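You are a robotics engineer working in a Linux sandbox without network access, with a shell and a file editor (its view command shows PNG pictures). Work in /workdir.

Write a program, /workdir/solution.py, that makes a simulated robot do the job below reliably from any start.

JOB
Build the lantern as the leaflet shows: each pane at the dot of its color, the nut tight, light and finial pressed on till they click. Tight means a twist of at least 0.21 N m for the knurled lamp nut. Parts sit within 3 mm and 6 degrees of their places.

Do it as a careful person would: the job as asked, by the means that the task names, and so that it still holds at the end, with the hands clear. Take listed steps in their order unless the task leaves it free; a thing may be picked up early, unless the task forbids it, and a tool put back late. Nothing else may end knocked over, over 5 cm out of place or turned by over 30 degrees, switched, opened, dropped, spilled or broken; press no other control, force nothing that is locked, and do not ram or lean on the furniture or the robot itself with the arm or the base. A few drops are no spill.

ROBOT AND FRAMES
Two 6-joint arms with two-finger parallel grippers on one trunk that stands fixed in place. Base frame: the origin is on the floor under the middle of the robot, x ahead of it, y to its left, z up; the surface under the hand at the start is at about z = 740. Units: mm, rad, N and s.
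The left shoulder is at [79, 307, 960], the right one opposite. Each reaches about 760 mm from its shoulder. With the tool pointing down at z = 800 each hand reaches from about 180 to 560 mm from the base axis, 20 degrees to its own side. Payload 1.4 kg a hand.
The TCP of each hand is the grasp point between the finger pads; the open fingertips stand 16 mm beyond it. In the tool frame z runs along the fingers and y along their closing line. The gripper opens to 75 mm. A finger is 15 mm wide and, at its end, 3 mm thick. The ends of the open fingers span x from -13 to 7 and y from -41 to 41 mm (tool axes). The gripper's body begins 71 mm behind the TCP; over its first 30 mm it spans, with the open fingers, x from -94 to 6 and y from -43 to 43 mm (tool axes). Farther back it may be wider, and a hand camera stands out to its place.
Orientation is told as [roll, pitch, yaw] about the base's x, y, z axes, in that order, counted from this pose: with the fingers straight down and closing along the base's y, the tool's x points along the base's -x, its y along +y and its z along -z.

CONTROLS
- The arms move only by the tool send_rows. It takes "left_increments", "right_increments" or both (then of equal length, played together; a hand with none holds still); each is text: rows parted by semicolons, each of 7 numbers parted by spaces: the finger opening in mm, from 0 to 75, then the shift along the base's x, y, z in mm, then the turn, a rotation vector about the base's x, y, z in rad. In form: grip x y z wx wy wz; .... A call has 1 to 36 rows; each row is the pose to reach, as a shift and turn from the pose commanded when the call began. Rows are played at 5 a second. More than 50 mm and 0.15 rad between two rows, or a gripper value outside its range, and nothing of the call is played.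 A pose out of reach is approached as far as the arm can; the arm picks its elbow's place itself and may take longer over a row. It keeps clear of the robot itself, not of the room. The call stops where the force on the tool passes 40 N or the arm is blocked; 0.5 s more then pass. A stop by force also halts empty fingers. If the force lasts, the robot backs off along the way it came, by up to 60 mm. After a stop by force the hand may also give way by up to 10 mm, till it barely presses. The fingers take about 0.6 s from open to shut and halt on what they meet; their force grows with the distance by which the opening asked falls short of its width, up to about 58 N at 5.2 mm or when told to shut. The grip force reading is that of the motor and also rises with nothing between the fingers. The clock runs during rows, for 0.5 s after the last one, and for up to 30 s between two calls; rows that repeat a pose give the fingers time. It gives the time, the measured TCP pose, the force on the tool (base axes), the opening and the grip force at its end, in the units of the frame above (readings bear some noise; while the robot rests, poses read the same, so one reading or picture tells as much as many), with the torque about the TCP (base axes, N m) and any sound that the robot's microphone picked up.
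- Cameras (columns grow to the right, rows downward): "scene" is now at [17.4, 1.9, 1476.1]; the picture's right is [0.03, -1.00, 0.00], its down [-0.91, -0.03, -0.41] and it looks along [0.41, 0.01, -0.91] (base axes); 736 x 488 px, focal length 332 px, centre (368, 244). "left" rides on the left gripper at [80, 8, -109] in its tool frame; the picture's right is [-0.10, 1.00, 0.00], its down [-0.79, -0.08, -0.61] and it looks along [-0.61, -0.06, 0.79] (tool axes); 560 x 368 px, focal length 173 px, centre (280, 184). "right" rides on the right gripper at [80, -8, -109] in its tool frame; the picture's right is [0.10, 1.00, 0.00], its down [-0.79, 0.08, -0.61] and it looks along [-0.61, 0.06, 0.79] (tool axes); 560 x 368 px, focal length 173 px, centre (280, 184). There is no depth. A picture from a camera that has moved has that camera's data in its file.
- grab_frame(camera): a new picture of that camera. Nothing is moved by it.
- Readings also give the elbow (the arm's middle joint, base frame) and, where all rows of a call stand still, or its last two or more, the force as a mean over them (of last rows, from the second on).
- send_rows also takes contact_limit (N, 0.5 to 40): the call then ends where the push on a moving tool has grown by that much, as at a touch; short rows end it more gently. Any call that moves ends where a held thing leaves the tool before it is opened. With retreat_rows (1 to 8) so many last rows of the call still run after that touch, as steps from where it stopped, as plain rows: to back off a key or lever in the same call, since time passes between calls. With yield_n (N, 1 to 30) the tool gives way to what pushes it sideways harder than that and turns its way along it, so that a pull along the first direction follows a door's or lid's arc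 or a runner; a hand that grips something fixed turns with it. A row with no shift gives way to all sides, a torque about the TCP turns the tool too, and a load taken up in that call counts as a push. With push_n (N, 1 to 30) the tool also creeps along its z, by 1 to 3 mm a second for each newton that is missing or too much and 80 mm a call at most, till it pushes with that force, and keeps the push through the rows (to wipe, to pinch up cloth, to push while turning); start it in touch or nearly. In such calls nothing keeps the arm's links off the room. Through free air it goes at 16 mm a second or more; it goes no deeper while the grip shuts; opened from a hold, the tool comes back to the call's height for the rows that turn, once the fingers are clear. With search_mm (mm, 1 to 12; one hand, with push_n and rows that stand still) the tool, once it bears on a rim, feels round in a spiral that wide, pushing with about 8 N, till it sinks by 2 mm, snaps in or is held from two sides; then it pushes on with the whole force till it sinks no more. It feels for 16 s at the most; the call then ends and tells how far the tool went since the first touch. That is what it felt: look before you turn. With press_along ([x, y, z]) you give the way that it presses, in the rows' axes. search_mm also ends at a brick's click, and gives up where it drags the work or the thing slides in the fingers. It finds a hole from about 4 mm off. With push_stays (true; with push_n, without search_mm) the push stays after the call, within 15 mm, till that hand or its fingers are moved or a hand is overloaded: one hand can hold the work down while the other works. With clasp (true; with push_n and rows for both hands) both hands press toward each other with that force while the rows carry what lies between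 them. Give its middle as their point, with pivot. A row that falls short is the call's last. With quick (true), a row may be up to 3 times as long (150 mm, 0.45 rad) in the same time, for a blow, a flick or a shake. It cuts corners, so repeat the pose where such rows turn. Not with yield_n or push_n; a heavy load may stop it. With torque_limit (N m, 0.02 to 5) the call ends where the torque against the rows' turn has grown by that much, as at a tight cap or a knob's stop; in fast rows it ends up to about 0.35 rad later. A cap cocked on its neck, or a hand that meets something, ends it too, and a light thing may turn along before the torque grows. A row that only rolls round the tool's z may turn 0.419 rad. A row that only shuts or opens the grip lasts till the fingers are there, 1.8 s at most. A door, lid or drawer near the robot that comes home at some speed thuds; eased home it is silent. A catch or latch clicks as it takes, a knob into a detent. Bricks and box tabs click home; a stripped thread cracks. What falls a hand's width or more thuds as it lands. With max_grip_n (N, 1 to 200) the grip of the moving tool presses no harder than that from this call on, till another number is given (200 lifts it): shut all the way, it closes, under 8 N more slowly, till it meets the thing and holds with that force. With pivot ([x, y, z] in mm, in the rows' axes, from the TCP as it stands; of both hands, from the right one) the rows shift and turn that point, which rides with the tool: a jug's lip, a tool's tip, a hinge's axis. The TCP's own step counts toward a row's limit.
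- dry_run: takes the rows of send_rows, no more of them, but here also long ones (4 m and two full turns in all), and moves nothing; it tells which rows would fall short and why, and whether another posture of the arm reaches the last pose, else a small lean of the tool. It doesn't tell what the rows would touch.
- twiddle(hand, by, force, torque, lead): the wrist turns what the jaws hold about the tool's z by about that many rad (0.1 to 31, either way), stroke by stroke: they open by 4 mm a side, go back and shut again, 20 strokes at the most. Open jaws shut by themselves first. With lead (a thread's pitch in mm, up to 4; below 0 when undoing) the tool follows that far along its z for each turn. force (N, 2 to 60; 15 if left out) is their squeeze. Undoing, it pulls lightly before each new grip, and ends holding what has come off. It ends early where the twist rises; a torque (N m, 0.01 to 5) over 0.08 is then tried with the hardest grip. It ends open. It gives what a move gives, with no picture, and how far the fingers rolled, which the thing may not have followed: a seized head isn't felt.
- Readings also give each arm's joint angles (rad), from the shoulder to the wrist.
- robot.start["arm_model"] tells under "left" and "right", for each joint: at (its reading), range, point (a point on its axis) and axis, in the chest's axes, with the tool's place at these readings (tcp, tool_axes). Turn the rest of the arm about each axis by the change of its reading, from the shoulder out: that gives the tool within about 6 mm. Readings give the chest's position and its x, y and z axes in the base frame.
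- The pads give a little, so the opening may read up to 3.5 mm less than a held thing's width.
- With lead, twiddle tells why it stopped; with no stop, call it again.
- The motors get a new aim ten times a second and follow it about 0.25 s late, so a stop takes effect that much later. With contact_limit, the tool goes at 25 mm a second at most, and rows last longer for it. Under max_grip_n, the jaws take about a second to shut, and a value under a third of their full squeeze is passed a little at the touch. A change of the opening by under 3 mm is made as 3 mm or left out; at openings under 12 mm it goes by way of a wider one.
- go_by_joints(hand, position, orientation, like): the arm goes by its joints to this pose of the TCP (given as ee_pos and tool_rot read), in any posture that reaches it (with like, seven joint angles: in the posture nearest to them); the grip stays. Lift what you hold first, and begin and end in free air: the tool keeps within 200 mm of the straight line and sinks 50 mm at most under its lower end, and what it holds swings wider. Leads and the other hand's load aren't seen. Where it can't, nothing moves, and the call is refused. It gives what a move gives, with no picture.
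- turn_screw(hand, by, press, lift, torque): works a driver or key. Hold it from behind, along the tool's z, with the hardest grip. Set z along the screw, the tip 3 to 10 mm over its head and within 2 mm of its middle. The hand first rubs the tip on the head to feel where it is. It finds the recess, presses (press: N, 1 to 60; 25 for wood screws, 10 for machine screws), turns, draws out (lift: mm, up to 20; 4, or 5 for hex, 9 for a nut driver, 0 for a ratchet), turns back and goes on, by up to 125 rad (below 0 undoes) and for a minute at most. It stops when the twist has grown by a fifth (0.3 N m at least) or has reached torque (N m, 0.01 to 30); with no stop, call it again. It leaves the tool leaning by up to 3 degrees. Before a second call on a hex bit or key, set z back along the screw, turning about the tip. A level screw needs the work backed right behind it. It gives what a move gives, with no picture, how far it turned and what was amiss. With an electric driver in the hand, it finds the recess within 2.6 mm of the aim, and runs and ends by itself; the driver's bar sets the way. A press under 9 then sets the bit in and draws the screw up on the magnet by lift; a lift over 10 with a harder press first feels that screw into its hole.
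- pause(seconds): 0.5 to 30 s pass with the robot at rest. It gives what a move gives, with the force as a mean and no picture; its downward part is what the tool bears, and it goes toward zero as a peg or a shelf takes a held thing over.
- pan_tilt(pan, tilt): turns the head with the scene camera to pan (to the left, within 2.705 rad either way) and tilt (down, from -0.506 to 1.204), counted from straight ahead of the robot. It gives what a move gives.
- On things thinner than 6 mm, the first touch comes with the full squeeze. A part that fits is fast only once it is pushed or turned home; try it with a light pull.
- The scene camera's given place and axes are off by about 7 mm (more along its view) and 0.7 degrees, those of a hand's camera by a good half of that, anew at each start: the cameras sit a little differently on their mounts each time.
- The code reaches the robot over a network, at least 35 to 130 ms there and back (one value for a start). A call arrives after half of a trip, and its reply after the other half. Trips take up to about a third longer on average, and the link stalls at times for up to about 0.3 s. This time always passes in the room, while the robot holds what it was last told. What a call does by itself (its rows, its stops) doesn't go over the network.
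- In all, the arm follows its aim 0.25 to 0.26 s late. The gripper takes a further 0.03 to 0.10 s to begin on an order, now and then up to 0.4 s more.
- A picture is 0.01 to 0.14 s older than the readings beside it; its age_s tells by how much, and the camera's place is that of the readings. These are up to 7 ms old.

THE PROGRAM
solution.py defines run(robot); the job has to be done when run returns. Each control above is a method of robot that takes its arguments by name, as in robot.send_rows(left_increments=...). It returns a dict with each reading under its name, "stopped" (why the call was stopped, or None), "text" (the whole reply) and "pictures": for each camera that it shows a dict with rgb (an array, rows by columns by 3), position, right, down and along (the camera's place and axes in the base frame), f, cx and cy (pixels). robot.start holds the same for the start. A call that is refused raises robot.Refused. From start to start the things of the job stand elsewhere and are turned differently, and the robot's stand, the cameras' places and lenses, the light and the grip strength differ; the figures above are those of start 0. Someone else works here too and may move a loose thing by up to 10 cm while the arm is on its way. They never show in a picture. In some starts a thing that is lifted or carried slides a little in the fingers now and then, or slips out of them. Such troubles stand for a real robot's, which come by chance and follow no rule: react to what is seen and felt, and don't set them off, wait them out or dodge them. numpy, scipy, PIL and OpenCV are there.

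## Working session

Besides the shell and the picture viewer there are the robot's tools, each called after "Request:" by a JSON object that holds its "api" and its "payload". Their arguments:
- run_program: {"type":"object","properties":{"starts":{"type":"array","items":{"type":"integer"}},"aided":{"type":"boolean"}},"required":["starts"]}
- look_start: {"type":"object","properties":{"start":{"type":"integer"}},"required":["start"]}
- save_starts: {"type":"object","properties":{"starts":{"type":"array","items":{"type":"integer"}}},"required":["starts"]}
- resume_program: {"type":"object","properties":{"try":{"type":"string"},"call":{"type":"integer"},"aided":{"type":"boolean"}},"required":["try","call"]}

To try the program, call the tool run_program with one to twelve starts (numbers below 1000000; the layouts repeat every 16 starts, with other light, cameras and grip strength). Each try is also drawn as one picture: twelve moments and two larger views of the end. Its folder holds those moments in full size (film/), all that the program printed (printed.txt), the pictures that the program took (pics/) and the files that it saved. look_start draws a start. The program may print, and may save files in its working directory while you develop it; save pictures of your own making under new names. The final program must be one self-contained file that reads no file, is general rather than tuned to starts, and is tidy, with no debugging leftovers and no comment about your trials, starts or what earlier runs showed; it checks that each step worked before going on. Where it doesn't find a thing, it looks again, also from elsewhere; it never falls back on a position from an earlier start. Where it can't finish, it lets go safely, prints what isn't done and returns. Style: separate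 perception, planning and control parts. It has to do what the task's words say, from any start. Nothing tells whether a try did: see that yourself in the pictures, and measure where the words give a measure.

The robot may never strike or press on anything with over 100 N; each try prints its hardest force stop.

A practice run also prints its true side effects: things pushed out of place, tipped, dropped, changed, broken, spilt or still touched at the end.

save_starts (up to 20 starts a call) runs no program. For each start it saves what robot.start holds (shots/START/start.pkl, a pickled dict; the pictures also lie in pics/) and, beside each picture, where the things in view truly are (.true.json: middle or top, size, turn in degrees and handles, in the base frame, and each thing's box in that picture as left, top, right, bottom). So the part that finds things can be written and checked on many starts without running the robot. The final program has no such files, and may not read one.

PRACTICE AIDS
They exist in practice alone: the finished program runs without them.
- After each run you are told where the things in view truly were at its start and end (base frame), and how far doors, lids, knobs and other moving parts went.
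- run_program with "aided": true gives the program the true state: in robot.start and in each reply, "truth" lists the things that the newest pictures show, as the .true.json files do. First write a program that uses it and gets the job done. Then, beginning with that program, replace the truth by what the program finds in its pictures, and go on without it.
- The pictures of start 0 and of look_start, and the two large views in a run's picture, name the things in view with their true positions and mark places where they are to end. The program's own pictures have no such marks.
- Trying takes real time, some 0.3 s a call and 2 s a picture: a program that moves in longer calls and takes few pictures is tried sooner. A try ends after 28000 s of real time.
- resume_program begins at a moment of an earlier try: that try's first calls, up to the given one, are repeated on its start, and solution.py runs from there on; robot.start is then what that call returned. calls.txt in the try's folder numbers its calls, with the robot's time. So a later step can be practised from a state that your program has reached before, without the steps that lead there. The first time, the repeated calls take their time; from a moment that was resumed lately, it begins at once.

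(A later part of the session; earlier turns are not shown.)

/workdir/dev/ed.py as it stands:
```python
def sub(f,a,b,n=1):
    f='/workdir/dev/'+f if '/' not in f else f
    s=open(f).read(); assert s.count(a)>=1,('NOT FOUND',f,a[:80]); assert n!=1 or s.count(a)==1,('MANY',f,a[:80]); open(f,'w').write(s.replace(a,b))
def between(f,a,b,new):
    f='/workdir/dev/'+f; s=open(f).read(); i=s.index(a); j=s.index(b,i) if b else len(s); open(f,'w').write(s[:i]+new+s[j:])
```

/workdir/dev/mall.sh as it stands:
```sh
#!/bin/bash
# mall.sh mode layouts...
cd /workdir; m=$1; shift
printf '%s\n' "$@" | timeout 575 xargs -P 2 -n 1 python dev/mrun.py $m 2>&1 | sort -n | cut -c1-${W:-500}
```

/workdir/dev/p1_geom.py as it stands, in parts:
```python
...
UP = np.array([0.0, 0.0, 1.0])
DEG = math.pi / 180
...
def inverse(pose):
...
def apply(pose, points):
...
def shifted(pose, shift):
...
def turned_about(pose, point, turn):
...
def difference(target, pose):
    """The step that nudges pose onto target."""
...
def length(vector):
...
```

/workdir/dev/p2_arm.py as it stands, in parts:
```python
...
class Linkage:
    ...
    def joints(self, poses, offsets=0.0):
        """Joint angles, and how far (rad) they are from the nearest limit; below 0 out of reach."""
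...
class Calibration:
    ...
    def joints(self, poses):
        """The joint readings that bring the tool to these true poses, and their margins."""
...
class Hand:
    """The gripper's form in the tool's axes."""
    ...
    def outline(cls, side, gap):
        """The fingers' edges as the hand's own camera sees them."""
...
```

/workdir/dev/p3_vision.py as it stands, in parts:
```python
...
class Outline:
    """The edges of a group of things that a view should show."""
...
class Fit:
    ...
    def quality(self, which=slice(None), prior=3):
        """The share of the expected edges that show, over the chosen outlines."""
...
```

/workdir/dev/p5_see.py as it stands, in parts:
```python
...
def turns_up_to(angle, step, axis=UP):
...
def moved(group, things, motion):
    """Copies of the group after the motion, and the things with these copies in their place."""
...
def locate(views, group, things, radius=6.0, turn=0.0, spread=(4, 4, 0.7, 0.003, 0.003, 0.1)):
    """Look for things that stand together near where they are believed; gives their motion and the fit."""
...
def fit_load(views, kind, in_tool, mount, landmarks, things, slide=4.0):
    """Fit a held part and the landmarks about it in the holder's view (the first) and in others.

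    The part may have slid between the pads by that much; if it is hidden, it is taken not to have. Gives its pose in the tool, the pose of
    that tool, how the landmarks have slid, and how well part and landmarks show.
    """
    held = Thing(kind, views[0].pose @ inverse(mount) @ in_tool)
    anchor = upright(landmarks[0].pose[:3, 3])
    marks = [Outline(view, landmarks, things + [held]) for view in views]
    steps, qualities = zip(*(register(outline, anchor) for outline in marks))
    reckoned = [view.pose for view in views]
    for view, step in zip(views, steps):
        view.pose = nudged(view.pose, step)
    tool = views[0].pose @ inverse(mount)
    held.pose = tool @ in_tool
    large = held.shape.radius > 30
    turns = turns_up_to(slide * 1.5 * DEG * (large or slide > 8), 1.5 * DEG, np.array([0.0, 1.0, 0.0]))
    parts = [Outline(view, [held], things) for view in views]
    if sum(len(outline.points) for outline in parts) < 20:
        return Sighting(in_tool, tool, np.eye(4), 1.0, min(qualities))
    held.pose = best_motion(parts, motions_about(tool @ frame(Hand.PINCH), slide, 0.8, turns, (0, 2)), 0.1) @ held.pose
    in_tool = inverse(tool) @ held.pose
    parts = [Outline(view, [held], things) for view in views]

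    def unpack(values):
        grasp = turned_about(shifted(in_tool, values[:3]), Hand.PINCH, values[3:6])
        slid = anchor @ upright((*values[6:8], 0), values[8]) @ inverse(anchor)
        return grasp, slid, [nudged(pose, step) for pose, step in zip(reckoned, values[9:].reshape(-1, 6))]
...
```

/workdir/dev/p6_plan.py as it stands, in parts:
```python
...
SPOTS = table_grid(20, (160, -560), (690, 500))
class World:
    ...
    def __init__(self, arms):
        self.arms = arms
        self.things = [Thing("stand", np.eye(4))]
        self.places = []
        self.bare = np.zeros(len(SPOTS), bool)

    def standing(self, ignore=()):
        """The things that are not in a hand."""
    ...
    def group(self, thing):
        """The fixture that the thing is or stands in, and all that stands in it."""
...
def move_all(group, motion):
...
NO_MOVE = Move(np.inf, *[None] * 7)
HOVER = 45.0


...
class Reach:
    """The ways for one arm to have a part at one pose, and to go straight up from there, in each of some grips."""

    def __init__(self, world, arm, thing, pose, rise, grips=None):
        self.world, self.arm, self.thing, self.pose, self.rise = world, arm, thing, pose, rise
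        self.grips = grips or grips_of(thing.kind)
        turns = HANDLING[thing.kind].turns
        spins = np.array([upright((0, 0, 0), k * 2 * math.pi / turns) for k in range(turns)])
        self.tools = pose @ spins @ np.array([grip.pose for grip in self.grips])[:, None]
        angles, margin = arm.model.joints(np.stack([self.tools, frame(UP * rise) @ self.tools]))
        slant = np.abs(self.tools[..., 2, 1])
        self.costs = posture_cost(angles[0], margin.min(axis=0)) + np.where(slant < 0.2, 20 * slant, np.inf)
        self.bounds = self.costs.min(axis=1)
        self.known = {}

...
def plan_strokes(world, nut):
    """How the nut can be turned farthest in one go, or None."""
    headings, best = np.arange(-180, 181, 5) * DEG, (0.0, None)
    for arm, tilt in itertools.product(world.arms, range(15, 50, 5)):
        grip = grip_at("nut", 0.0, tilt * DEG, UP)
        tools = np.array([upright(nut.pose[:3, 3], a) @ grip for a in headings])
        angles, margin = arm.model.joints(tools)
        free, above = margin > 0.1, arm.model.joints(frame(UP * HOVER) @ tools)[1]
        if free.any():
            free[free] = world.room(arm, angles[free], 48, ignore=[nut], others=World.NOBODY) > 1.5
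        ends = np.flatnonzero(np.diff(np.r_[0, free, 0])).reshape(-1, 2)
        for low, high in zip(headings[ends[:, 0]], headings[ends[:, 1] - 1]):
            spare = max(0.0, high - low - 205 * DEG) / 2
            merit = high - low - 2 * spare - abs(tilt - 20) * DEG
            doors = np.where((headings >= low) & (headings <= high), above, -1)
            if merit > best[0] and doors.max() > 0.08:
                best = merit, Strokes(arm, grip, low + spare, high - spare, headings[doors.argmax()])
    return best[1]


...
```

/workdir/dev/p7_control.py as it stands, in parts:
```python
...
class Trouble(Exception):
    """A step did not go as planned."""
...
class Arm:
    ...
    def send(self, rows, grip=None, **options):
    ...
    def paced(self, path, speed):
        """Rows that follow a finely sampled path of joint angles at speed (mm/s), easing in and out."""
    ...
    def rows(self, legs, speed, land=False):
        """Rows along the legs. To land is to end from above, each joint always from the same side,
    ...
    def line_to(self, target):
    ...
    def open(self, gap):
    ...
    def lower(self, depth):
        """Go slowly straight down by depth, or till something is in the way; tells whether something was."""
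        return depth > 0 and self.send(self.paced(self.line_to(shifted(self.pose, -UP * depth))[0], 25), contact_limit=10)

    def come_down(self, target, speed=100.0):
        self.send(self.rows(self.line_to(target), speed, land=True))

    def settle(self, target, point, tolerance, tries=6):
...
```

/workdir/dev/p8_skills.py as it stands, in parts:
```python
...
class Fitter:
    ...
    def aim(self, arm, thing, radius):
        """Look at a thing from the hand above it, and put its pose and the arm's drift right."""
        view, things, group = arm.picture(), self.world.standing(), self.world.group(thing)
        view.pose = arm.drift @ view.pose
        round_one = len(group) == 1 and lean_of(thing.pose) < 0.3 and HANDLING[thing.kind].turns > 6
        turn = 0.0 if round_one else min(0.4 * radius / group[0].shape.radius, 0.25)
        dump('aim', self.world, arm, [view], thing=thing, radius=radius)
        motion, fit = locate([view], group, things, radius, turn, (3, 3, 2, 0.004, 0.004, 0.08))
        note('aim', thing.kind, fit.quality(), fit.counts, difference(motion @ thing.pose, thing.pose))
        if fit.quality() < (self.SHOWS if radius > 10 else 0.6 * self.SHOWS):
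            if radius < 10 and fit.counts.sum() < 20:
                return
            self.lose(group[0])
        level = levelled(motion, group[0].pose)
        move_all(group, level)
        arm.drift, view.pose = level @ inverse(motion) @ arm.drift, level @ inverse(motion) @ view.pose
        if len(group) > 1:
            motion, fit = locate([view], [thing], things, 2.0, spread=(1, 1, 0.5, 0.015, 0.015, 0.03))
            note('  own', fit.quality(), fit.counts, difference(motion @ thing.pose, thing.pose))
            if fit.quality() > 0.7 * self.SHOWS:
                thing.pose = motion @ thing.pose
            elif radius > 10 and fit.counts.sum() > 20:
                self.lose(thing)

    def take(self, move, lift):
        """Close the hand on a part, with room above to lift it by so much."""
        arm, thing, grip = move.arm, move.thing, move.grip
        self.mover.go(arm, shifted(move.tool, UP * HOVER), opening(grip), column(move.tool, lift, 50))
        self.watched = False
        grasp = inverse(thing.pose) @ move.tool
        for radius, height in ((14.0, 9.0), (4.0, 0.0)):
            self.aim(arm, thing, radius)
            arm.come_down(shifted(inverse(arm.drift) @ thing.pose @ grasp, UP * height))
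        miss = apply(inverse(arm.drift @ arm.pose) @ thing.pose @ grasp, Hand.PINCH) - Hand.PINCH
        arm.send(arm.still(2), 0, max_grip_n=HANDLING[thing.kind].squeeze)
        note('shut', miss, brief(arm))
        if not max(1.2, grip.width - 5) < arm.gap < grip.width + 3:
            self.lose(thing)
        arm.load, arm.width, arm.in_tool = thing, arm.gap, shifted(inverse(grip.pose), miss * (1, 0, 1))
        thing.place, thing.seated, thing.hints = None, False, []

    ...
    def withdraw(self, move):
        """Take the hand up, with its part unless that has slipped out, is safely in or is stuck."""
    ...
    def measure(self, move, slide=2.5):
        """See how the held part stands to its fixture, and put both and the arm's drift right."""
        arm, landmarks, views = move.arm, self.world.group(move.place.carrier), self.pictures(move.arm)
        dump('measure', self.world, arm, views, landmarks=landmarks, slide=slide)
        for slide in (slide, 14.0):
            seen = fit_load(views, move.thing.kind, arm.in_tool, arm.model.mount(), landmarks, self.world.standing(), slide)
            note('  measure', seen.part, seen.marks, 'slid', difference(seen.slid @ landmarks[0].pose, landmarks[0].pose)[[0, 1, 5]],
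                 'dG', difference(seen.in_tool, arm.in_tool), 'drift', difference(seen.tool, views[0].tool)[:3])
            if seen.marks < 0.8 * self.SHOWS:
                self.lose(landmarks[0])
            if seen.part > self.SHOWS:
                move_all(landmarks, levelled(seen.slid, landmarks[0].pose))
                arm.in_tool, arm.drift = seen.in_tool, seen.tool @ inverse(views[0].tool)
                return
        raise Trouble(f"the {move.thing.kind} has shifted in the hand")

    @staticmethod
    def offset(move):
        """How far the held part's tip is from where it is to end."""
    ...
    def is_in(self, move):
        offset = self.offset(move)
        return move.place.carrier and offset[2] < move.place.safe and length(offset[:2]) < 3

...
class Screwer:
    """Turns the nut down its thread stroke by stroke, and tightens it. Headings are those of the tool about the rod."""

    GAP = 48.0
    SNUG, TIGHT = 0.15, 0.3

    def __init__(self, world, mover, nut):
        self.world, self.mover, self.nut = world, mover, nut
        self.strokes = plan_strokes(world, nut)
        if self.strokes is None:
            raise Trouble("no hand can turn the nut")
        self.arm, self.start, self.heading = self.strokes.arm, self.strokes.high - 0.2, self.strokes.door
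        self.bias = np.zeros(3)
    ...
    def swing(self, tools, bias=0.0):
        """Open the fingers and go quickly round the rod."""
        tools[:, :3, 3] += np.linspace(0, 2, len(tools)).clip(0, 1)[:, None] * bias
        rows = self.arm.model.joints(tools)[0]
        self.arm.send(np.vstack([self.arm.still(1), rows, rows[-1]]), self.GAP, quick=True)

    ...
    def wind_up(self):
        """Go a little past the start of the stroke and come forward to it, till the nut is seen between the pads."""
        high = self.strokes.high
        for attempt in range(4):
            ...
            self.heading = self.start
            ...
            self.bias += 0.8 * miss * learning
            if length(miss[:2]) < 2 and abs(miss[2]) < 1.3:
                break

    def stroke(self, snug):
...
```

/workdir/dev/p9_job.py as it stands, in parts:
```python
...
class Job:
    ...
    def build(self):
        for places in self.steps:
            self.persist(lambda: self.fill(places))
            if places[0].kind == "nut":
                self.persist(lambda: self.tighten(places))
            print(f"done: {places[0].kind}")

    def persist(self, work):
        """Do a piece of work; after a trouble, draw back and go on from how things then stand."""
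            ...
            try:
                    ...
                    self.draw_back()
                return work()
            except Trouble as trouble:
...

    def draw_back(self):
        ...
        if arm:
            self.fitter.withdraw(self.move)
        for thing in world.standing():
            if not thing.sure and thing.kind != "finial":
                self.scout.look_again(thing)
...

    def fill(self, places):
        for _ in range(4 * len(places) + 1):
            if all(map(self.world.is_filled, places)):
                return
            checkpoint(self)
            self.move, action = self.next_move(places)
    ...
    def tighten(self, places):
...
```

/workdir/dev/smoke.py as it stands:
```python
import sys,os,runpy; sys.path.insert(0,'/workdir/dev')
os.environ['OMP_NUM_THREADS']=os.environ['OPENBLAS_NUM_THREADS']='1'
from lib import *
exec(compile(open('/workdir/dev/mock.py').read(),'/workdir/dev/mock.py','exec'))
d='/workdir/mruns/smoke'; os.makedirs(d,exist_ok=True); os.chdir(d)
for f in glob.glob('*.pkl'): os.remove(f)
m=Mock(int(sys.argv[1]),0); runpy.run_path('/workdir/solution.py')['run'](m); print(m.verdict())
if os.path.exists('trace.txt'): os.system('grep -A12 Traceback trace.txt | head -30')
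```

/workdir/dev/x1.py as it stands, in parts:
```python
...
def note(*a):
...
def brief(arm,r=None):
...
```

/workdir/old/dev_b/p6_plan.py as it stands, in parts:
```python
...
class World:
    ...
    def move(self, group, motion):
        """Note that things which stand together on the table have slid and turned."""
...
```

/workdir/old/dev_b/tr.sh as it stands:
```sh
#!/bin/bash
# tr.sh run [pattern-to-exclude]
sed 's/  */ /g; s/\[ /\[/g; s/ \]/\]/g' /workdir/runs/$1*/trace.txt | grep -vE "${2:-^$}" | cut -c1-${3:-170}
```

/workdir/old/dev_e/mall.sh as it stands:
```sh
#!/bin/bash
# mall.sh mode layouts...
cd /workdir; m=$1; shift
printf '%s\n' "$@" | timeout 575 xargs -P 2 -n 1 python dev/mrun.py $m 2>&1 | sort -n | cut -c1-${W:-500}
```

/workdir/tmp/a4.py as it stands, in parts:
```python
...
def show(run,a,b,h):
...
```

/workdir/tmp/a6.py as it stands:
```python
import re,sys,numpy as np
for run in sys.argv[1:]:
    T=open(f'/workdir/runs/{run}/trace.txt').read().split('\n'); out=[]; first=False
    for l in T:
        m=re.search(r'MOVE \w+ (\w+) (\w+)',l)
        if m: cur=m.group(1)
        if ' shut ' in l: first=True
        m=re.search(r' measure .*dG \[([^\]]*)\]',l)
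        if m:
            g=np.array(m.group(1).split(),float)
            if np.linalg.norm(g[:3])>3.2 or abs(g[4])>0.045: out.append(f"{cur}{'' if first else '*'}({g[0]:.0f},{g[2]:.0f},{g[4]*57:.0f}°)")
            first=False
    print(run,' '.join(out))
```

```bash
cd /workdir; ls runs 2>/dev/null | tail -3; cat dev/tr.sh; cat dev/x1.py | head -50; for s in 16 17 18 19 20 21 22 23 24 25 26 27; do echo "== $s"; dev/tr.sh 031_start$s 'XXXX' 220 | grep -A9 'MOVE carry cap' | grep -E 'MOVE|shut|TROUBLE|measure'; done
```

```text
031_start25
031_start26
031_start27
#!/bin/bash
# tr.sh run [pattern-to-exclude] [width]
f=$(ls -d /workdir/runs/$1/trace.txt /workdir/mruns/$1/trace.txt 2>/dev/null)
[ -z "$f" ] && f=$(ls -d /workdir/runs/$1*/trace.txt /workdir/mruns/$1*/trace.txt 2>/dev/null)
sed 's/  */ /g; s/\[ /\[/g; s/ \]/\]/g' $f | grep -vE "${2:-^$}" | cut -c1-${3:-170}
"""dev harness: logging, dumps, checkpoints"""
import io,traceback
_R=[None]
def note(*a):
    if _R[0]: _R[0].note(*[np.round(x,2) if isinstance(x,(np.ndarray,float)) else x for x in a])
def begin(robot,n=0):
    _R[0]=rec.Recorder(robot,n); return _R[0]
def brief(arm,r=None):
    r=r or arm.link.readings; h=arm.name
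    return 'F %s T %s gap %.1f/%.0f %s'%(np.round(r.get(h+'_mean force',r[h+'_wrist_force']),1),np.round(r[h+'_ft_torque'],2),arm.gap,r[h+'_grip_force'],extra(r))
def extra(r):
    return ' | '.join(l for l in r['text'].split('\n') if not l.startswith(('left_','right_','clock','chest','head','left joints','right joints')))
class _P(pickle.Pickler):
    def persistent_id(s,o):
        if isinstance(o,Link): return ('link',)
        if isinstance(o,Shape):
            for k,v in SHAPES.items():
                if v is o: return ('shape',k)
        if isinstance(o,View): return ('view',)
class _U(pickle.Unpickler):
    link=None
    def persistent_load(s,p): return s.link if p[0]=='link' else SHAPES[p[1]] if p[0]=='shape' else None
    def find_class(s,m,n): return globals()[n] if m in('lib','__main__','solution',__name__) else super().find_class(m,n)
def _dumps(o):
    b=io.BytesIO()
    try: _P(b).dump(o)
    except Exception as e: note('PICKLE',e)
    return b.getvalue()
def _loads(b,link=None): u=_U(io.BytesIO(b)); u.link=link; return u.load()
def dump(tag,W,arm,views,**kw):
    if _R[0] and _R[0].robot.__class__.__name__!='Mock':
        d=dict(tag=tag,n=_R[0].n,things=W.standing(),kind=arm.load and arm.load.kind,in_tool=arm.in_tool,side=arm.side,gaps=(arm.gap,W.other(arm).gap),
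               mounts=(arm.model.mount(),W.other(arm).model.mount()),poses=[v.pose for v in views],tools=[v.tool for v in views],**kw)
        with open('dumps.pkl','ab') as f: pickle.dump(_dumps(d),f)
def checkpoint(job,why=''):
    if _R[0]:
        rd={k:v for k,v in job.link.readings.items() if k!='pictures'}
        with open('cks.pkl','ab') as f: pickle.dump((_R[0].n,_dumps(job),rd,why),f)
        if _R[0].robot.__class__.__name__!='Mock': note('checkpoint')
def loads(path):
    f=open(path,'rb')
    while True:
        try: yield pickle.load(f)
        except EOFError: return
def rundir(run): return sorted(glob.glob(f'/workdir/runs/{run}') or glob.glob(f'/workdir/runs/{run}*')+glob.glob(f'/workdir/mruns/{run}*'))[0]
def restore(robot,run,n=None):
    C=list(loads(rundir(run)+'/cks.pkl')); c=[c for c in C if c[0]==n or c[3]==n][0]
    if robot is None: robot=type('R',(),dict(start=c[2]))
    job=_loads(c[1],Link(robot)); job.scout.views=[]; return job
== 16
[426] MOVE carry cap right 0.82 tilt 20.0 from [232.29 -102.35 740.] to [358.15 8.8 882.] clock 755.6
[432] shut [0.74 -2.08 1.48] F [-0.6 0.2 12.8] T [-0.01 0.18 0.08] gap 38.0/58 
[434] stopped: stopped in row 4 (right hand): the held thing left the tool; the commanded pose is now the measured one
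[434] TROUBLE the cap has left the right hand
[438] MOVE carry cap right 1.05 tilt 30.0 from [243. -81.94 740.] to [358.15 8.8 882.] clock 781.1
[443] stopped: stopped in row 3 (right hand): the force on the tool passed its limit at 43 N (the readings are from after the stop); the commanded pose is now the measured one
[443] TROUBLE an arm was held up: stopped in row 3 (right hand): the force on the tool passed its limit at 43 N (the readings are from after the stop); the commanded pose is now the measured one
[444] MOVE carry cap right 1.08 tilt 35.0 from [242.04 -78.84 740.] to [358.15 8.8 882.] clock 792.7
[450] shut [1.84 -0.05 0.88] F [-4.5 -4. 13.2] T [-0.01 -0.03 0.01] gap 38.3/58 stops so far: 1, the hardest at 43 N
[454] measure 0.42 0.39 slid [5.41 6.02 0.02] dG [1.44 0.64 -1.25 -0. 0.01 0.] drift [-1.72 -1.03 -1.53]
== 17
[496] MOVE carry cap right 1.42 tilt 25.0 from [587.11 -359.77 740.] to [415.44 -39.91 882.] clock 852.4
[502] shut [1.67 -0.05 1.93] F [-5. 0.4 3.9] T [0.08 0.08 0.03] gap 38.4/53 
[506] measure 0.53 0.59 slid [0.28 -0.61 -0.] dG [0.7 0.3 -1.88 -0. 0.02 0.] drift [0.05 -0.04 -0.7]
== 18
[506] MOVE carry cap left 1.68 tilt 30.0 from [586.74 13.22 740.] to [415.79 2.9 882.] clock 862.9
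[512] shut [-0.87 -1.16 1.57] F [-5.3 4.2 3.4] T [0.05 0.12 -0.07] gap 38.8/56 
[516] measure 0.54 0.6 slid [-0.31 -0.16 -0.01] dG [1.14 -0.26 -0.15 0. 0.01 -0.] drift [0.5 1.47 -0.87]
== 19
[441] MOVE carry cap right 1.05 tilt 25.0 from [328.32 -192.96 740.] to [412.67 70.17 882.] clock 814.1
[447] shut [0.13 0.2 2.26] F [-7.2 -0.9 17.6] T [-0.49 -0.05 -0.2] gap 38.6/54 
[451] measure 0.63 0.56 slid [0.9 0.47 -0.01] dG [1.19 -0.36 -0.96 0.01 -0. -0.] drift [-0.5 -0.54 -0.86]
== 20
== 21
[542] MOVE carry cap right 0.81 tilt 20.0 from [285.49 -348.27 740.] to [414.56 20.25 882.] clock 925.0
[548] shut [0.36 1.09 0.42] F [-2.6 3.1 21.2] T [0. -0.02 -0.11] gap 38.6/54 
[550] stopped: stopped in row 7 (right hand): the held thing left the tool; the commanded pose is now the measured one
[550] TROUBLE the cap has left the right hand
[554] MOVE carry cap right 0.71 tilt 20.0 from [382.81 -291.27 740.] to [414.56 20.25 882.] clock 949.7
[560] shut [-0.66 0.31 1.46] F [-2.7 1.1 9.4] T [0. 0. -0.11] gap 38.6/54 
[564] measure 0.65 0.59 slid [1.06 -1.18 -0.01] dG [1.54 -0.39 -1.81 0. 0.01 -0.] drift [-0.85 -0.31 -0.81]
== 22
[409] MOVE carry cap right 0.81 tilt 20.0 from [252.9 -13.22 740.] to [419. 9.17 882.] clock 697.4
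[415] shut [0.45 -0.15 1.41] F [-0.8 1.4 9.] T [-0.26 0.08 0.] gap 37.5/58 
[419] measure 0.64 0.59 slid [0.75 -0.16 0.01] dG [1.46 0.39 -1.48 -0. 0.02 0.] drift [-0.49 -0.18 -0.84]
== 23
[456] MOVE carry cap right 1.18 tilt 25.0 from [584.72 -273.35 740.] to [423.49 25.5 882.] clock 769.1
[462] shut [0.73 -1.52 2.64] F [-2.2 0.4 6.5] T [0.02 0.08 -0.03] gap 37.8/50 
[466] measure 0.45 0.59 slid [0.43 -0.24 0.] dG [1.27 -0.15 -0.88 0. 0.01 -0.] drift [-0.3 -0.31 -0.2]
== 24
[516] MOVE carry cap right 1.42 tilt 30.0 from [633.91 -209.6 740.] to [418.29 51.14 882.] clock 922.5
[522] shut [0.39 -0.02 1.98] F [2.6 0.8 3.3] T [-0.04 0.23 -0.04] gap 38.4/51 
[526] measure 0.58 0.57 slid [-0.34 -0.29 -0.01] dG [1.02 -0. -1.54 0. 0.02 -0.] drift [-0.42 -1.17 -0.71]
== 25
[402] MOVE carry cap right 0.67 tilt 20.0 from [398.23 -204.39 740.] to [411.62 -29.76 882.] clock 683.0
[408] shut [1.73 -0.85 1.3] F [-5.4 0.2 8.3] T [-0.02 -0.09 -0.04] gap 37.7/56 
[412] measure 0.63 0.61 slid [0.62 0.15 -0.02] dG [1.08 -0.33 -1.65 -0. 0.02 -0.] drift [-0.52 -0.5 -0.3]
== 26
[433] MOVE carry cap right 2.72 tilt 25.0 from [189.18 -344.69 740.] to [367.97 -89.05 882.] clock 757.1
[439] shut [-1.38 -0.44 0.75] F [-0.8 0.9 3.4] T [0.01 -0.03 -0.06] gap 38.4/56 hardest press of base, trunk or arm so far: 45 N | stops so far: 4
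[443] measure 0.74 0.63 slid [0.94 -1.3 0.] dG [-0.73 -0.2 -0.88 -0. -0. -0.] drift [-0.97 -0.17 -0.63]
== 27
[759] MOVE carry cap right 1.97 tilt 45.0 from [647.2 -129.21 740.] to [472.02 106.21 882.] clock 1449.0
[765] shut [1.36 -0.63 1.25] F [-6.6 -2.1 3.8] T [0.12 -0.01 0.] gap 38.9/57 
[769] measure 0.67 0.64 slid [0.26 0.42 0.01] dG [0.52 -0.26 -1.6 0. -0.01 -0.] drift [-0.06 -0.32 -0.27]
```

```bash
cd /workdir; python tmp/a6.py 031_start{16,17,18,19,21,22,23,24,25,26,27} 2>&1 | cut -c1-200 | head -50; for s in 16 17 18 19 20 21 22 23 24 25 26 27; do dev/tr.sh 031_start$s 'XXXX' 220 | grep -E 'MOVE|shut' | awk '/MOVE/{k=$4;t=$8} /shut/{gsub(/[\[\]]/,"");print k,t,$3,$4,$5,$9}'; done > tmp/shut.txt; python - <<'E'
import numpy as np,collections
D=collections.defaultdict(list)
for l in open('/workdir/tmp/shut.txt'):
    a=l.split()
    try: D[a[0]].append(list(map(float,a[2:6])))
    except Exception as e: print(l)
for k,v in D.items():
    v=np.array(v); print(k,len(v),'mean',v.mean(0).round(1),'min',v.min(0).round(1),'max',v.max(0).round(1))
E
```

```text
031_start16 tube*(-0,-8,8°) pane(3,-5,1°) pane(3,-5,0°)
031_start17 pane(1,-3,1°) pane(3,-5,0°) pane(3,-4,-0°) nut(1,-3,-1°)
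031_start18 tube(-4,-2,-0°) pane(-1,-3,1°) pane(3,-5,1°) pane(3,-4,1°)
031_start19 pane(4,-2,1°) pane(2,-4,1°) pane(2,-5,1°) nut(2,-3,1°) bead(1,-3,0°)
031_start21 tube(3,-3,1°) post(3,3,1°) pane(2,-2,0°) pane(4,-2,0°)
031_start22 tube*(1,-10,7°) pane(3,-3,1°) pane(3,-3,1°) pane(2,-5,1°) pane(2,-5,-0°) nut(3,-3,1°) bead(2,-3,-0°)
031_start23 pane*(-30,5,-21°) pane(3,-2,1°) pane(3,-4,1°) pane(3,-3,2°) pane(4,-3,1°) nut(3,-3,1°) bead(3,-4,0°)
031_start24 light(1,-3,0°) pane*(8,-5,6°) pane(2,-3,1°) pane(1,-3,1°) pane(3,-4,-0°) nut(1,-3,1°) bead(1,-4,-1°) finial*(-3,-2,-0°)
031_start25 tube(2,-3,1°) pane(3,3,1°) pane(3,-3,1°) pane(2,-5,1°) pane(3,-4,-0°) nut(1,-3,1°)
031_start26 pane(3,-3,0°) pane(3,3,-3°) roof*(3,-2,2°) nut(2,-3,1°) finial(3,-3,0°) finial*(1,-3,1°)
031_start27 light(-3,2,-1°) post*(2,-2,2°) pane*(-3,2,-2°) pane*(3,-2,2°) pane(0,9,-5°) pane(2,-2,1°) pane*(-3,2,-2°) pane*(4,-2,1°) pane*(5,-7,5°) pane(7,2,3°) pane*(1,-3,2°) nut(3,-3,1°)
light 12 mean [ 0.   0.3 -0.3  3.1] min [-1.6 -0.8 -1.7 -0.6] max [1.7 1.4 0.8 4.8]
tube 11 mean [-0.4  0.2  0.3  2.1] min [-2.2 -1.5 -0.6 -0.3] max [1.5 1.7 1.8 3.6]
post 70 mean [-0.  -0.  -0.1  2.4] min [-2.2 -1.7 -1.8  0.7] max [2.3 2.4 1.4 4.5]
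pane 77 mean [-0.  -0.  -0.   2.7] min [-2.6 -2.7 -1.6  0.3] max [2.  1.7 1.5 4.2]
roof 12 mean [0.4 0.2 0.4 4.9] min [-1.  -1.2 -0.7  2.9] max [2.4 1.7 1.2 8.2]
cap 13 mean [ 0.5 -0.4  1.5  8.9] min [-1.4 -2.1  0.4  3.3] max [ 1.8  1.1  2.6 21.2]
nut 11 mean [-0.4 -0.2  1.   7.3] min [-2.9 -1.6 -0.7  1.7] max [ 1.2  1.   2.1 14.7]
bead 11 mean [-0.   0.1  0.3  4.3] min [-2.4 -1.2 -1.   2.4] max [2.  1.1 1.2 7.9]
finial 23 mean [-1.7  0.3  1.   4.5] min [-6.6 -1.9 -0.2  0.1] max [1.2 6.5 2.8 9.8]
```

```bash
cd /workdir; PYTHONPATH=dev python - <<'E'
from ed import *
# 1. post twin
sub('p8_skills.py','''        motion, fit = locate([view], group, things, radius, turn, (3, 3, 2, 0.004, 0.004, 0.08))
        note('aim', thing.kind, fit.quality(), fit.counts, difference(motion @ thing.pose, thing.pose))
''','''        spread = (3, 3, 2, 0.004, 0.004, 0.08)
        motion, fit = locate([view], group, things, radius, turn, spread)
        note('aim', thing.kind, fit.quality(), fit.counts, difference(motion @ thing.pose, thing.pose))
        if radius > 10 and group[0].kind == "post rack":
            half_turn = turned_about(np.eye(4), group[0].middle, UP * math.pi)
            if locate([view], *moved(group, things, half_turn), radius, turn, spread)[1].quality() > fit.quality() + 0.08:
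                move_all(group, half_turn)
                raise Trouble("the posts stand the other way round")
''')
# 2. mishaps
sub('p6_plan.py','''        self.bare = np.zeros(len(SPOTS), bool)
''','''        self.bare = np.zeros(len(SPOTS), bool)
        self.mishaps = {arm: [] for arm in arms}
''')
sub('p6_plan.py','''        self.bounds = self.costs.min(axis=1)
''','''        for mishap in world.mishaps[arm]:
            near = np.linalg.norm((self.tools - mishap)[..., :2, 3], axis=-1) < 25
            alike = (self.tools * mishap)[..., :3, :3].sum(axis=(-1, -2)) > 1 + 2 * math.cos(20 * DEG)
            self.costs += 0.8 * (near & alike)
        self.bounds = self.costs.min(axis=1)
''')
sub('p6_plan.py','''    """The ways for one arm to have a part at one pose, and to go straight up from there, in each of some grips."""
''','''    """The ways for one arm to have a part at one pose, and to go straight up from there, in each of some grips.

    Ways that are like one in which the arm has had a mishap cost more.
    """
''')
sub('p9_job.py','''        if arm:
            self.fitter.withdraw(self.move)
''','''        if arm:
            world.mishaps[arm].append(arm.pose)
            self.fitter.withdraw(self.move)
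''')
sub('p9_job.py','''            self.persist(lambda: self.fill(places))
            if places[0].kind == "nut":
                self.persist(lambda: self.tighten(places))
''','''            for count in range(1, len(places) + 1):
                self.persist(self.fill, places, count)
            if places[0].kind == "nut":
                self.persist(self.tighten, places)
''')
sub('p9_job.py','def persist(self, work):','def persist(self, work, *arguments):')
sub('p9_job.py','return work()','return work(*arguments)')
sub('p9_job.py','''    def fill(self, places):
        for _ in range(4 * len(places) + 1):
            if all(map(self.world.is_filled, places)):
                return
''','''    def fill(self, places, count):
        """Move parts till so many of the places are filled."""
        for _ in range(6):
            if sum(map(self.world.is_filled, places)) >= count:
                return
''')
sub('p9_job.py','''        self.fill(places)
        checkpoint''','''        self.fill(places, 1)
        checkpoint''')
# 3. take
sub('p7_control.py','''    def come_down(self, target, speed=100.0):
        self.send(self.rows(self.line_to(target), speed, land=True))
''','''    def come_down(self, target, **options):
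        self.send(self.rows(self.line_to(target), 100.0, land=True), **options)
''')
sub('p8_skills.py','''        for radius, height in ((14.0, 9.0), (4.0, 0.0)):
            self.aim(arm, thing, radius)
            arm.come_down(shifted(inverse(arm.drift) @ thing.pose @ grasp, UP * height))
        miss = apply(inverse(arm.drift @ arm.pose) @ thing.pose @ grasp, Hand.PINCH) - Hand.PINCH
''','''        self.aim(arm, thing, 14.0)
        arm.come_down(shifted(inverse(arm.drift) @ thing.pose @ grasp, UP * 9))
        self.aim(arm, thing, 4.0)
        arm.come_down(inverse(arm.drift) @ thing.pose @ grasp, contact_limit=10)
        miss = apply(inverse(arm.drift @ arm.pose) @ thing.pose @ grasp, Hand.PINCH) - Hand.PINCH
        if miss[2] > 4.5:
            note('short', miss, brief(arm))
            raise Trouble(f"the fingers do not get round the {thing.kind}")
''')
# 4
sub('p8_skills.py','length(offset[:2]) < 3','length(offset[:2]) < 6')
E
grep -n "come_down\|speed" dev/p*.py | head -30; dev/tr.sh 031_start26 'settle' 200 | grep -A32 'MOVE carry roof' | head -70
```

```text
dev/p7_control.py:136:    def paced(self, path, speed):
dev/p7_control.py:137:        """Rows that follow a finely sampled path of joint angles at speed (mm/s), easing in and out."""
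dev/p7_control.py:141:        progress = np.r_[0, np.cumsum(np.maximum(np.linalg.norm(steps[:, :3], axis=1) * 5 / speed, turns / 0.135) + 1e-9)]
dev/p7_control.py:148:    def rows(self, legs, speed, land=False):
dev/p7_control.py:157:        return np.vstack([self.paced(leg, speed) for leg in legs] + [there + np.outer(ending, way)])
dev/p7_control.py:169:    def rise(self, height, speed=90.0, **options):
dev/p7_control.py:173:        return self.send(self.rows([path], speed), **options)
dev/p7_control.py:179:    def come_down(self, target, **options):
dev/p7_control.py:185:            self.come_down(nudged(self.pose, difference(target, self.pose) * (1.0 if attempt < 2 else 0.6)))
dev/p8_skills.py:283:        arm.come_down(shifted(inverse(arm.drift) @ thing.pose @ grasp, UP * 9))
dev/p8_skills.py:285:        arm.come_down(inverse(arm.drift) @ thing.pose @ grasp, contact_limit=10)
dev/p8_skills.py:540:        arm.come_down(self.tool_at(door, 3.0))
[377] MOVE carry roof left 0.63 tilt 30.0 from [304.12 265.31 740.] to [369.06 -88.99 860.] clock 649.1
[377] go [('left', 2, 26)]
[379] aim roof 0.62 [277] [2.04 -0.81 1.22 0. -0. -0.]
[381] aim roof 0.64 [256] [0.52 0.34 0.24 0. -0. 0.]
[383] shut [0.02 -0.38 0.06] F [-1.5 0.8 4.6] T [0.04 0.19 -0.04] gap 44.5/56 hardest press of base, trunk or arm so far: 45 N | stops so far: 4
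[384] go [('right', 1, 7), ('left', 2, 23)]
[387] fit [0.63 0.74 0.54 0.65] [236 216 385 262] sd [0.06 0.08 0.12]
[387] measure 0.69 0.54 slid [-0.88 -0.39 0.] dG [0.85 -0.29 -0.04 0. 0.01 0.] drift [0.86 1.1 -0.92]
[387] align 72 [0.82 5.42 6.38] [1.5 0.57 -0.14]
[390] fit [0.62 0.75 0.56 0.61] [236 213 369 212] sd [0.06 0.08 0.12]
[390] measure 0.68 0.56 slid [-0.02 0.08 0.] dG [0.04 -0.03 -0.07 0. 0. -0.] drift [0.34 0.83 -0.93]
[390] align 72 [-0.09 0.75 0.51] [0.2 -0.09 -0.02]
[391] sank [-0.59 -0.57 47.83] F [2.5 -2.8 0.2] T [0.04 -0.04 -0.02] gap 44.5/56 hardest press of base, trunk or arm so far: 45 N | stops so far: 4
[393] fit [0.61 0.73 0.51 0.57] [233 187 299 94] sd [0.07 0.08 0.12]
[393] measure 0.67 0.51 slid [-0.17 -0.17 0.] dG [-0.06 0.01 0.05 -0. -0. 0.] drift [0.76 1.04 -0.07]
[393] at [-0.05 -0.32 48.7]
[393] align 43 [-0.05 -0.32 2.2] [-0.17 0.02 0.03]
[394] stopped: stopped in row 8 (left hand): the force on the tool changed by as much as was asked; the commanded pose now lies on the row's line, as far along as the tool got
[394] sank [-0.06 0.12 27.1] F [-1.5 2.5 -4.5] T [-0.09 -0.01 -0.02] gap 44.3/55 hardest press of base, trunk or arm so far: 45 N | stops so far: 4 | stopped in row 8 (left hand): the force on the too
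[395] felt [3.07 2.29 -0.32] F [-1.2 2. 6.2] T [-0.19 -0.12 -0.11] gap 44.1/54 the left tool went since the first touch: [1.2, 1.4, 0.0] | hardest press of base, trunk or arm so far: 45 N | stops so f
[397] fit [0.22 0.23 0.64 0.74] [204 130 182 53] sd [0.18 0.18 0.27]
[397] measure 0.22 0.64 slid [1.1 2.06 0.] dG [-0.01 0.12 0.55 -0.01 0. -0.01] drift [-0.51 -0.69 0.69]
[397] fit [0.23 0.21 0.65 0.76] [214 124 181 51] sd [0.13 0.16 0.22]
[397] measure 0.23 0.65 slid [0.02 0.14 0.] dG [2.69 0.32 -2.22 0.01 0.03 -0.01] drift [-1.59 -2.83 0.68]
[397] TROUBLE the roof has shifted in the hand
[397] checkpoint
[398] go [('left', 2, 26)]
[400] stopped: stopped in row 8 (left hand): the force on the tool changed by as much as was asked; the commanded pose now lies on the row's line, as far along as the tool got
[402] checkpoint
[402] go [('left', 1, 13), ('right', 1, 12)]
[405] search roof [0.71] [563.29 322.45 740.]
[405] MOVE carry roof left 0.38 tilt 30.0 from [563.29 322.45 740.] to [367.99 -89.47 860.] clock 718.7
[405] go [('left', 1, 19)]
[407] aim roof 0.64 [278] [2.84 -1.59 2.52 0. -0. -0.01]
[409] aim roof 0.67 [264] [0.44 0.24 0.26 0. -0. 0.]
[411] shut [-0.35 -1.08 0.84] F [-3.4 0. 4.] T [0.09 0.14 0.] gap 45.0/56 hardest press of base, trunk or arm so far: 45 N | stops so far: 4
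[412] go [('right', 1, 10), ('left', 2, 27)]
[415] fit [0.68 0.76 0.54 0.56] [248 222 395 272] sd [0.07 0.08 0.12]
[415] measure 0.72 0.54 slid [-0.26 0.49 0.] dG [-0.06 -0.37 -0.31 0. 0.01 0.] drift [1.06 1.27 -1.5]
[415] align 72 [2.6 2.66 10.56] [1.25 0.58 -0.09]
[418] fit [0.7 0.76 0.49 0.58] [246 218 377 200] sd [0.06 0.08 0.12]
[418] measure 0.73 0.49 slid [0.37 0.27 0.] dG [0. -0.05 -0. -0. 0. 0.] drift [0.76 1.1 -1.16]
[418] align 72 [-0.14 0.53 -0.18] [-0.13 -0. 0.03]
[419] sank [-1.07 0.8 47.21] F [7.1 -6.5 0.3] T [0.06 -0.06 -0.03] gap 45.0/56 hardest press of base, trunk or arm so far: 45 N | stops so far: 4
[421] fit [0.69 0.73 0.51 0.53] [243 190 307 82] sd [0.07 0.08 0.12]
[421] measure 0.71 0.51 slid [-0.19 -0.24 0.] dG [-0.04 0.03 0.06 0. -0. -0.] drift [1.1 1.41 -1.12]
[421] at [-0.53 1.24 47.23]
[421] align 43 [-0.53 1.24 0.73] [-0.16 0.14 0.1]
[425] fit [0.68 0.73 0.5 0.62] [243 194 316 73] sd [0.07 0.08 0.12]
[425] measure 0.71 0.5 slid [-0.07 -0.12 -0.] dG [-0.01 -0.01 0.01 0. -0. 0.] drift [1.14 1.28 0.06]
[425] align 43 [0.69 -0.56 1.4] [-0.17 -0.06 0.05]
[426] sank [0.35 -0.47 12.7] F [1. -1.1 1.7] T [0.06 0.02 -0.01] gap 45.0/56 hardest press of base, trunk or arm so far: 45 N | stops so far: 4
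[428] fit [0.66 0.68 0.6 0.61] [221 137 179 39] sd [0.07 0.07 0.13]
[428] measure 0.67 0.6 slid [0.12 0.02 -0.] dG [-0.06 0. 0.14 -0. -0. -0.] drift [0.83 1.2 0.21]
[428] at [-0.12 -0.65 12.76]
[428] align 8 [-0.12 -0.65 0.76] [0.23 0.14 0.14]
[429] sank [0.14 -0.38 0.17] F [2.3 -1.3 6.1] T [0.25 0.2 -0.03] gap 45.0/56 hardest press of base, trunk or arm so far: 45 N | stops so far: 4
[429] at [0.14 -0.38 0.17]
[433] seat roof 2 0.59 [-0.17 -0.63 1.69 0. 0. -0.]
[433] checkpoint
[433] MOVE carry cap right 2.72 tilt 25.0 from [189.18 -344.69 740.] to [367.97 -89.05 882.] clock 757.1
[433] go [('right', 2, 21)]
[435] aim cap 0.86 [104] [-1.94 0.53 0.8 0. -0. -0.]
[437] aim cap 0.85 [107] [0.23 -0.34 0.33 0. -0. 0.]
```

```bash
cd /workdir; grep -n "def straight_line" -A8 dev/p1_geom.py; for s in 17 27; do dev/tr.sh 031_start$s 'settle' 150 | grep -A42 ' strokes ' | head -44; echo; done
```

```text
72:def straight_line(start, end, spacing=5.0):
73-    """Poses from start to end, both included."""
74-    step = difference(end, start)
75-    count = math.ceil(max(length(step[:3]), 150 * length(step[3:]), 1e-6) / spacing)
76-    return np.array([nudged(start, step * k / count) for k in range(count + 1)])
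77-
78-
79-def unit(vector):
80-    vector = np.asarray(vector, float)
[543] strokes right [-55. 125. 35.]
[543] go [('left', 1, 17), ('right', 1, 12)]
[545] look 0.56 nut 133.38 drift [-1.1 0.5 -0.84 0. -0. 0.]
[548] look 0.53 nut 133.28 drift [-0.42 -2.31 -1.43 0. 0. -0.01]
[548] swung [-2.73 4.71 4.43]
[550] look 0.54 nut 133.15 drift [0.17 -3.14 -1.54 0. 0. -0.01]
[550] swung [0.97 0.37 -0.11]
[551] stroke False False 167.29 [0.02, 0.0, 0.05] F [-6.6 -5.6 4.9] T [0.01 0.12 0.08] gap 26.9/53 
[553] look 0.53 nut 132.72 drift [-0.51 -2.05 -1.41 0. 0. -0.]
[553] swung [2.19 -3.9 7.02]
[555] look 0.54 nut 132.64 drift [-0.71 -2. -1.34 0. 0. -0.]
[555] swung [-1.42 0.19 -0.4]
[556] stroke False False 166.6 [0.06, 0.07, 0.04] F [-6.1 -5.3 5.8] T [0.1 0.04 0.04] gap 25.9/53 
[558] look 0.56 nut 132.21 drift [-0.66 -1.72 -1.55 -0. 0. -0.]
[558] swung [-1.79 2.06 1.26]
[560] look 0.56 nut 132.24 drift [0.04 -2.75 -1.55 -0. 0. -0.]
[560] swung [-1.37 1.87 1.03]
[562] look 0.55 nut 132.26 drift [0.45 -3. -1.4 -0. 0. -0.]
[562] swung [1.1 -0.04 -0.47]
[563] stroke False False 166.82 [0.04, 0.06, 0.08] F [-5.2 -5.9 4.9] T [0.03 0.18 0.05] gap 25.9/53 
[565] look 0.54 nut 131.81 drift [-0.66 -1.74 -1.18 -0. 0. 0.]
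[565] swung [0.93 -2.8 -1.4]
[567] look 0.55 nut 131.79 drift [-1.07 -1. -1.58 -0. 0. -0.]
[567] swung [0.63 1.46 2.36]
[569] look 0.56 nut 131.72 drift [-0.87 -1.48 -1.69 -0. 0. -0.]
[569] swung [-0.32 0.11 0.]
[570] stroke False False 166.99 [-0.05, 0.01, 0.05] F [-5.3 -5.9 5.4] T [0.09 0.09 0.02] gap 26.9/52 
[572] look 0.56 nut 131.39 drift [-1.08 -1.52 -1.51 -0. 0. -0.]
[572] swung [-0.19 2.36 1.8]
[574] look 0.55 nut 131.42 drift [0.26 -2.94 -1.56 -0. 0. -0.]
[574] swung [-2.08 1.14 -0.27]
[576] look 0.54 nut 131.39 drift [0.4 -2.88 -1.35 -0. 0.01 -0.]
[576] swung [-0.45 0.39 0.26]
[577] stroke False False 167.77 [0.06, 0.11, 0.05] F [-6.8 -5.7 5.2] T [0.04 0.18 0.05] gap 26.2/53 
[579] look 0.57 nut 130.93 drift [-0.93 -1.43 -1.34 -0. 0. 0.]
[579] swung [1.1 -0.7 0.13]
[580] stroke False False 165.92 [0.01, 0.08, 0.04] F [-6.4 -4.9 5.9] T [0.07 0.05 0.1] gap 26.6/52 
[582] look 0.53 nut 130.51 drift [-1.38 -1.3 -1.27 0. 0. -0.01]
[582] swung [-1.23 1.51 0.51]
[583] stroke False False 164.84 [-0.04, 0.09, 0.07] F [-5.5 -5.1 5.7] T [0.17 0.03 0.05] gap 26.2/53 
[585] look 0.55 nut 130.04 drift [-1.37 -1.46 -1.49 -0. 0.01 0.]
[585] swung [-2.22 1.1 0.57]
[587] look 0.55 nut 130.07 drift [-0.03 -3.33 -1.3 -0. 0. -0.]
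--

[854] strokes left [-110. 60. -25.]
[854] go [('right', 1, 17), ('left', 1, 16)]
[856] look 0.61 nut 133.74 drift [-0.69 1.38 -1.07 0. 0. 0.]
[859] look 0.59 nut 133.6 drift [-1.77 0.16 -1.67 -0. -0. 0.01]
[859] swung [2.14 3.84 4.63]
[861] look 0.61 nut 133.52 drift [-2.21 -0.63 -1.21 0. 0. 0.]
[861] swung [2.16 1.3 -0.6]
[863] look 0.58 nut 133.55 drift [-2.43 -1.92 -1.22 0. -0. -0.]
[863] swung [-1.81 -0.57 0.62]
[864] stroke False False 156.82 [0.09, 0.02, 0.05] F [-7.6 1.3 5.3] T [0.03 -0.11 0.05] gap 26.3/57 
[866] look 0.6 nut 133.0 drift [-1.67 -0.11 -1.45 0. 0. 0.]
[866] swung [-1.5 -4.65 8.43]
[868] look 0.59 nut 132.94 drift [-1.65 -0.41 -0.93 0. -0. 0.]
[868] swung [0.78 -0.04 -1.23]
[869] stroke False False 156.96 [-0.03, 0.05, 0.07] F [-8.3 1.9 5.] T [0.15 -0.02 0.06] gap 24.8/49 
[871] look 0.6 nut 132.46 drift [-2.01 0.76 -2.17 0. 0. 0.]
[871] swung [0.92 1.56 1.74]
[873] look 0.59 nut 132.42 drift [-2.94 -0.01 -2.56 0. 0. 0.]
[873] swung [2.04 0.76 1.4]
[875] look 0.58 nut 132.4 drift [-2.53 -1.5 -1.36 0. 0. -0.]
[875] swung [-1.48 0.96 -2.03]
[877] look 0.6 nut 132.44 drift [-2.44 -1.77 -1.51 0. -0. 0.]
[877] swung [-1.24 0.57 1.38]
[878] stroke False False 157.3 [0.06, 0.03, 0.1] F [1.3 -1.5 12.4] T [0.08 -0.08 0.07] gap 26.6/57 
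[880] look 0.58 nut 131.97 drift [-1.53 -0.06 -1.32 0. -0. 0.]
[880] swung [-0.44 -0.76 -0.67]
[881] stroke False False 155.43 [-0.04, 0.07, 0.08] F [-7.3 1.9 5.3] T [0.07 0.15 0.04] gap 24.8/57 
[883] look 0.59 nut 131.58 drift [-1.88 0.75 -1.59 0. -0. 0.]
[883] swung [1.37 0.87 0.11]
[884] stroke False False 155.54 [-0.02, 0.05, 0.07] F [-7.4 2.4 5.4] T [0.04 -0.07 0.07] gap 26.6/57 
[886] look 0.58 nut 131.33 drift [-1.5 -2.78 0.08 0. -0.01 -0.]
[886] swung [-9.43 9.67 -8.81]
[888] look 0.62 nut 131.37 drift [0.07 -3.57 2.06 -0.01 -0.02 -0.]
[888] swung [-10.74 6.47 -8.6]
[890] look 0.57 nut 131.27 drift [1.75 -4.74 4.7 -0.01 -0.03 -0.]
[890] swung [-11.41 5.15 -8.42]
[892] look 0.59 nut 131.2 drift [3.06 -4.97 10.2 -0.02 -0.04 0.]
[892] swung [-12.21 4.29 -7.97]
[893] stopped: stopped in row 1 (left hand): the force on the tool passed its limit at 40 N (the readings are from after the stop); the commanded pose
[893] stroke False True 0.75 [0.18, 0.13, 0.17] F [-5.1 2.2 9.1] T [0.01 -0.06 0.] gap 18.5/0 stops so far: 1, the hardest at 40 N | stopped in row 1 
[893] TROUBLE the nut is not where it was
[893] checkpoint
[895] go [('left', 2, 25)]
--
```

```bash
cd /workdir; PYTHONPATH=dev python - <<'E'
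from ed import *
sub('p8_skills.py','''            if length(miss[:2]) < 2 and abs(miss[2]) < 1.3:
                break
''','''            if length(miss[:2]) < 2 and abs(miss[2]) < 1.3 or miss[2] < -6:
                break
        if length(miss) > 6:
            raise Trouble("the fingers do not get round the nut")
''')
sub('p8_skills.py','''    GAP = 48.0
''','')
sub('p8_skills.py','self.GAP','SWING_GAP',n=2)
sub('p6_plan.py','''HOVER = 45.0
''','''HOVER, SWING_GAP = 45.0, 58.0
''')
sub('p6_plan.py','angles[free], 48,','angles[free], SWING_GAP,')
sub('p8_skills.py','''                return
        raise Trouble(f"the {move.thing.kind} has shifted in the hand")
''','''                return
        if not self.is_in(move):
            raise Trouble(f"the {move.thing.kind} has shifted in the hand")
''')
sub('p5_see.py','''    parts = [Outline(view, [held], things) for view in views]
    if sum(len(outline.points) for outline in parts) < 20:
''','''    if large and slide > 8:
        turns = np.vstack([turns, turns_up_to(12 * DEG, 1.5 * DEG, in_tool[:3, 2])])
    parts = [Outline(view, [held], things) for view in views]
    if sum(len(outline.points) for outline in parts) < (45 if large else 20):
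''')
sub('p5_see.py','''    The part may have slid between the pads by that much; if it is hidden, it is taken not to have. Gives its pose in the tool, the pose of
    that tool, how the landmarks have slid, and how well part and landmarks show.
''','''    The part may have slid between the pads by that much; if it is hidden, it is taken not to have. Gives its pose
    in the tool, the pose of that tool, how the landmarks have slid, and how well part and landmarks show.
''')
sub('p7_control.py','''        """Go slowly straight down by depth, or till something is in the way; tells whether something was."""
        return depth > 0 and self.send(self.paced(self.line_to(shifted(self.pose, -UP * depth))[0], 25), contact_limit=10)
''','''        """Go straight down by depth, very slowly at first, or till something is in the way."""
        if depth > 0:
            drops = np.r_[1.5, 3.2, 5.0, 7.0, np.arange(10, depth - 4, 5), depth - 3, depth - 1, depth]
            rows, margin = self.model.joints(np.array([shifted(self.pose, -UP * drop) for drop in np.unique(drops.clip(0, depth))]))
            if margin.min() < 0:
                raise Trouble(f"the {self.name} arm cannot go straight down")
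            self.send(rows, contact_limit=10)
''')
E
grep -n "\.lower(" dev/p*.py; python dev/smoke.py 3 2>&1 | tail -5
```

```text
dev/p8_skills.py:318:            arm.lower(30)
dev/p8_skills.py:422:            arm.lower(self.offset(move)[2] - end)
dev/p8_skills.py:427:                arm.lower(self.offset(move)[2] - end)
dev/p9_job.py:128:                arm.lower(min(arm.load_pose[2, 3] - TABLE, 175))
done: nut
done: bead
done: finial
the lantern is built
missing [] tq 0.31 clock 845 cpu 45 calls 453 pics 195 problems 3 ['collision right -20.4 arms 24 [385.  14. 848.]', 'collision right -20.7 arms 0 [385.  14. 846.]', 'collision right -19.5 arms 0 [384.  15. 852.]']
```

```bash
cd /workdir; cat dev/smoke.py; ls -t mruns | head -3; (time dev/mall.sh n 3 10) 2>&1 | tail -6; dev/tr.sh n03_0 'settle|fit' 150 | grep -B14 -A6 'MOCK' | head -50
```

```text
import sys,os,runpy; sys.path.insert(0,'/workdir/dev')
os.environ['OMP_NUM_THREADS']=os.environ['OPENBLAS_NUM_THREADS']='1'
from lib import *
exec(compile(open('/workdir/dev/mock.py').read(),'/workdir/dev/mock.py','exec'))
d='/workdir/mruns/smoke'; os.makedirs(d,exist_ok=True); os.chdir(d)
for f in glob.glob('*.pkl'): os.remove(f)
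m=Mock(int(sys.argv[1]),0); runpy.run_path('/workdir/solution.py')['run'](m); print(m.verdict())
if os.path.exists('trace.txt'): os.system('grep -A12 Traceback trace.txt | head -30')
smoke
n06_0
n05_0
3 missing [] tq 0.31 clock 855 cpu 49 calls 449 pics 192 problems 0 [] wall 74 ['the lantern is built']
10 missing [] tq 0.31 clock 882 cpu 54 calls 450 pics 191 problems 3 ['collision right -1.6 thing 7 [ 192. -348.  756.]', 'collision right -1.5 thing 1 [ 192. -348.  756.]', 'collision right -1.4 thing 8 [359. -93. 898.]'] wall 78 ['the lantern is built']

real	1m18.690s
user	2m31.069s
sys	0m0.390s
```

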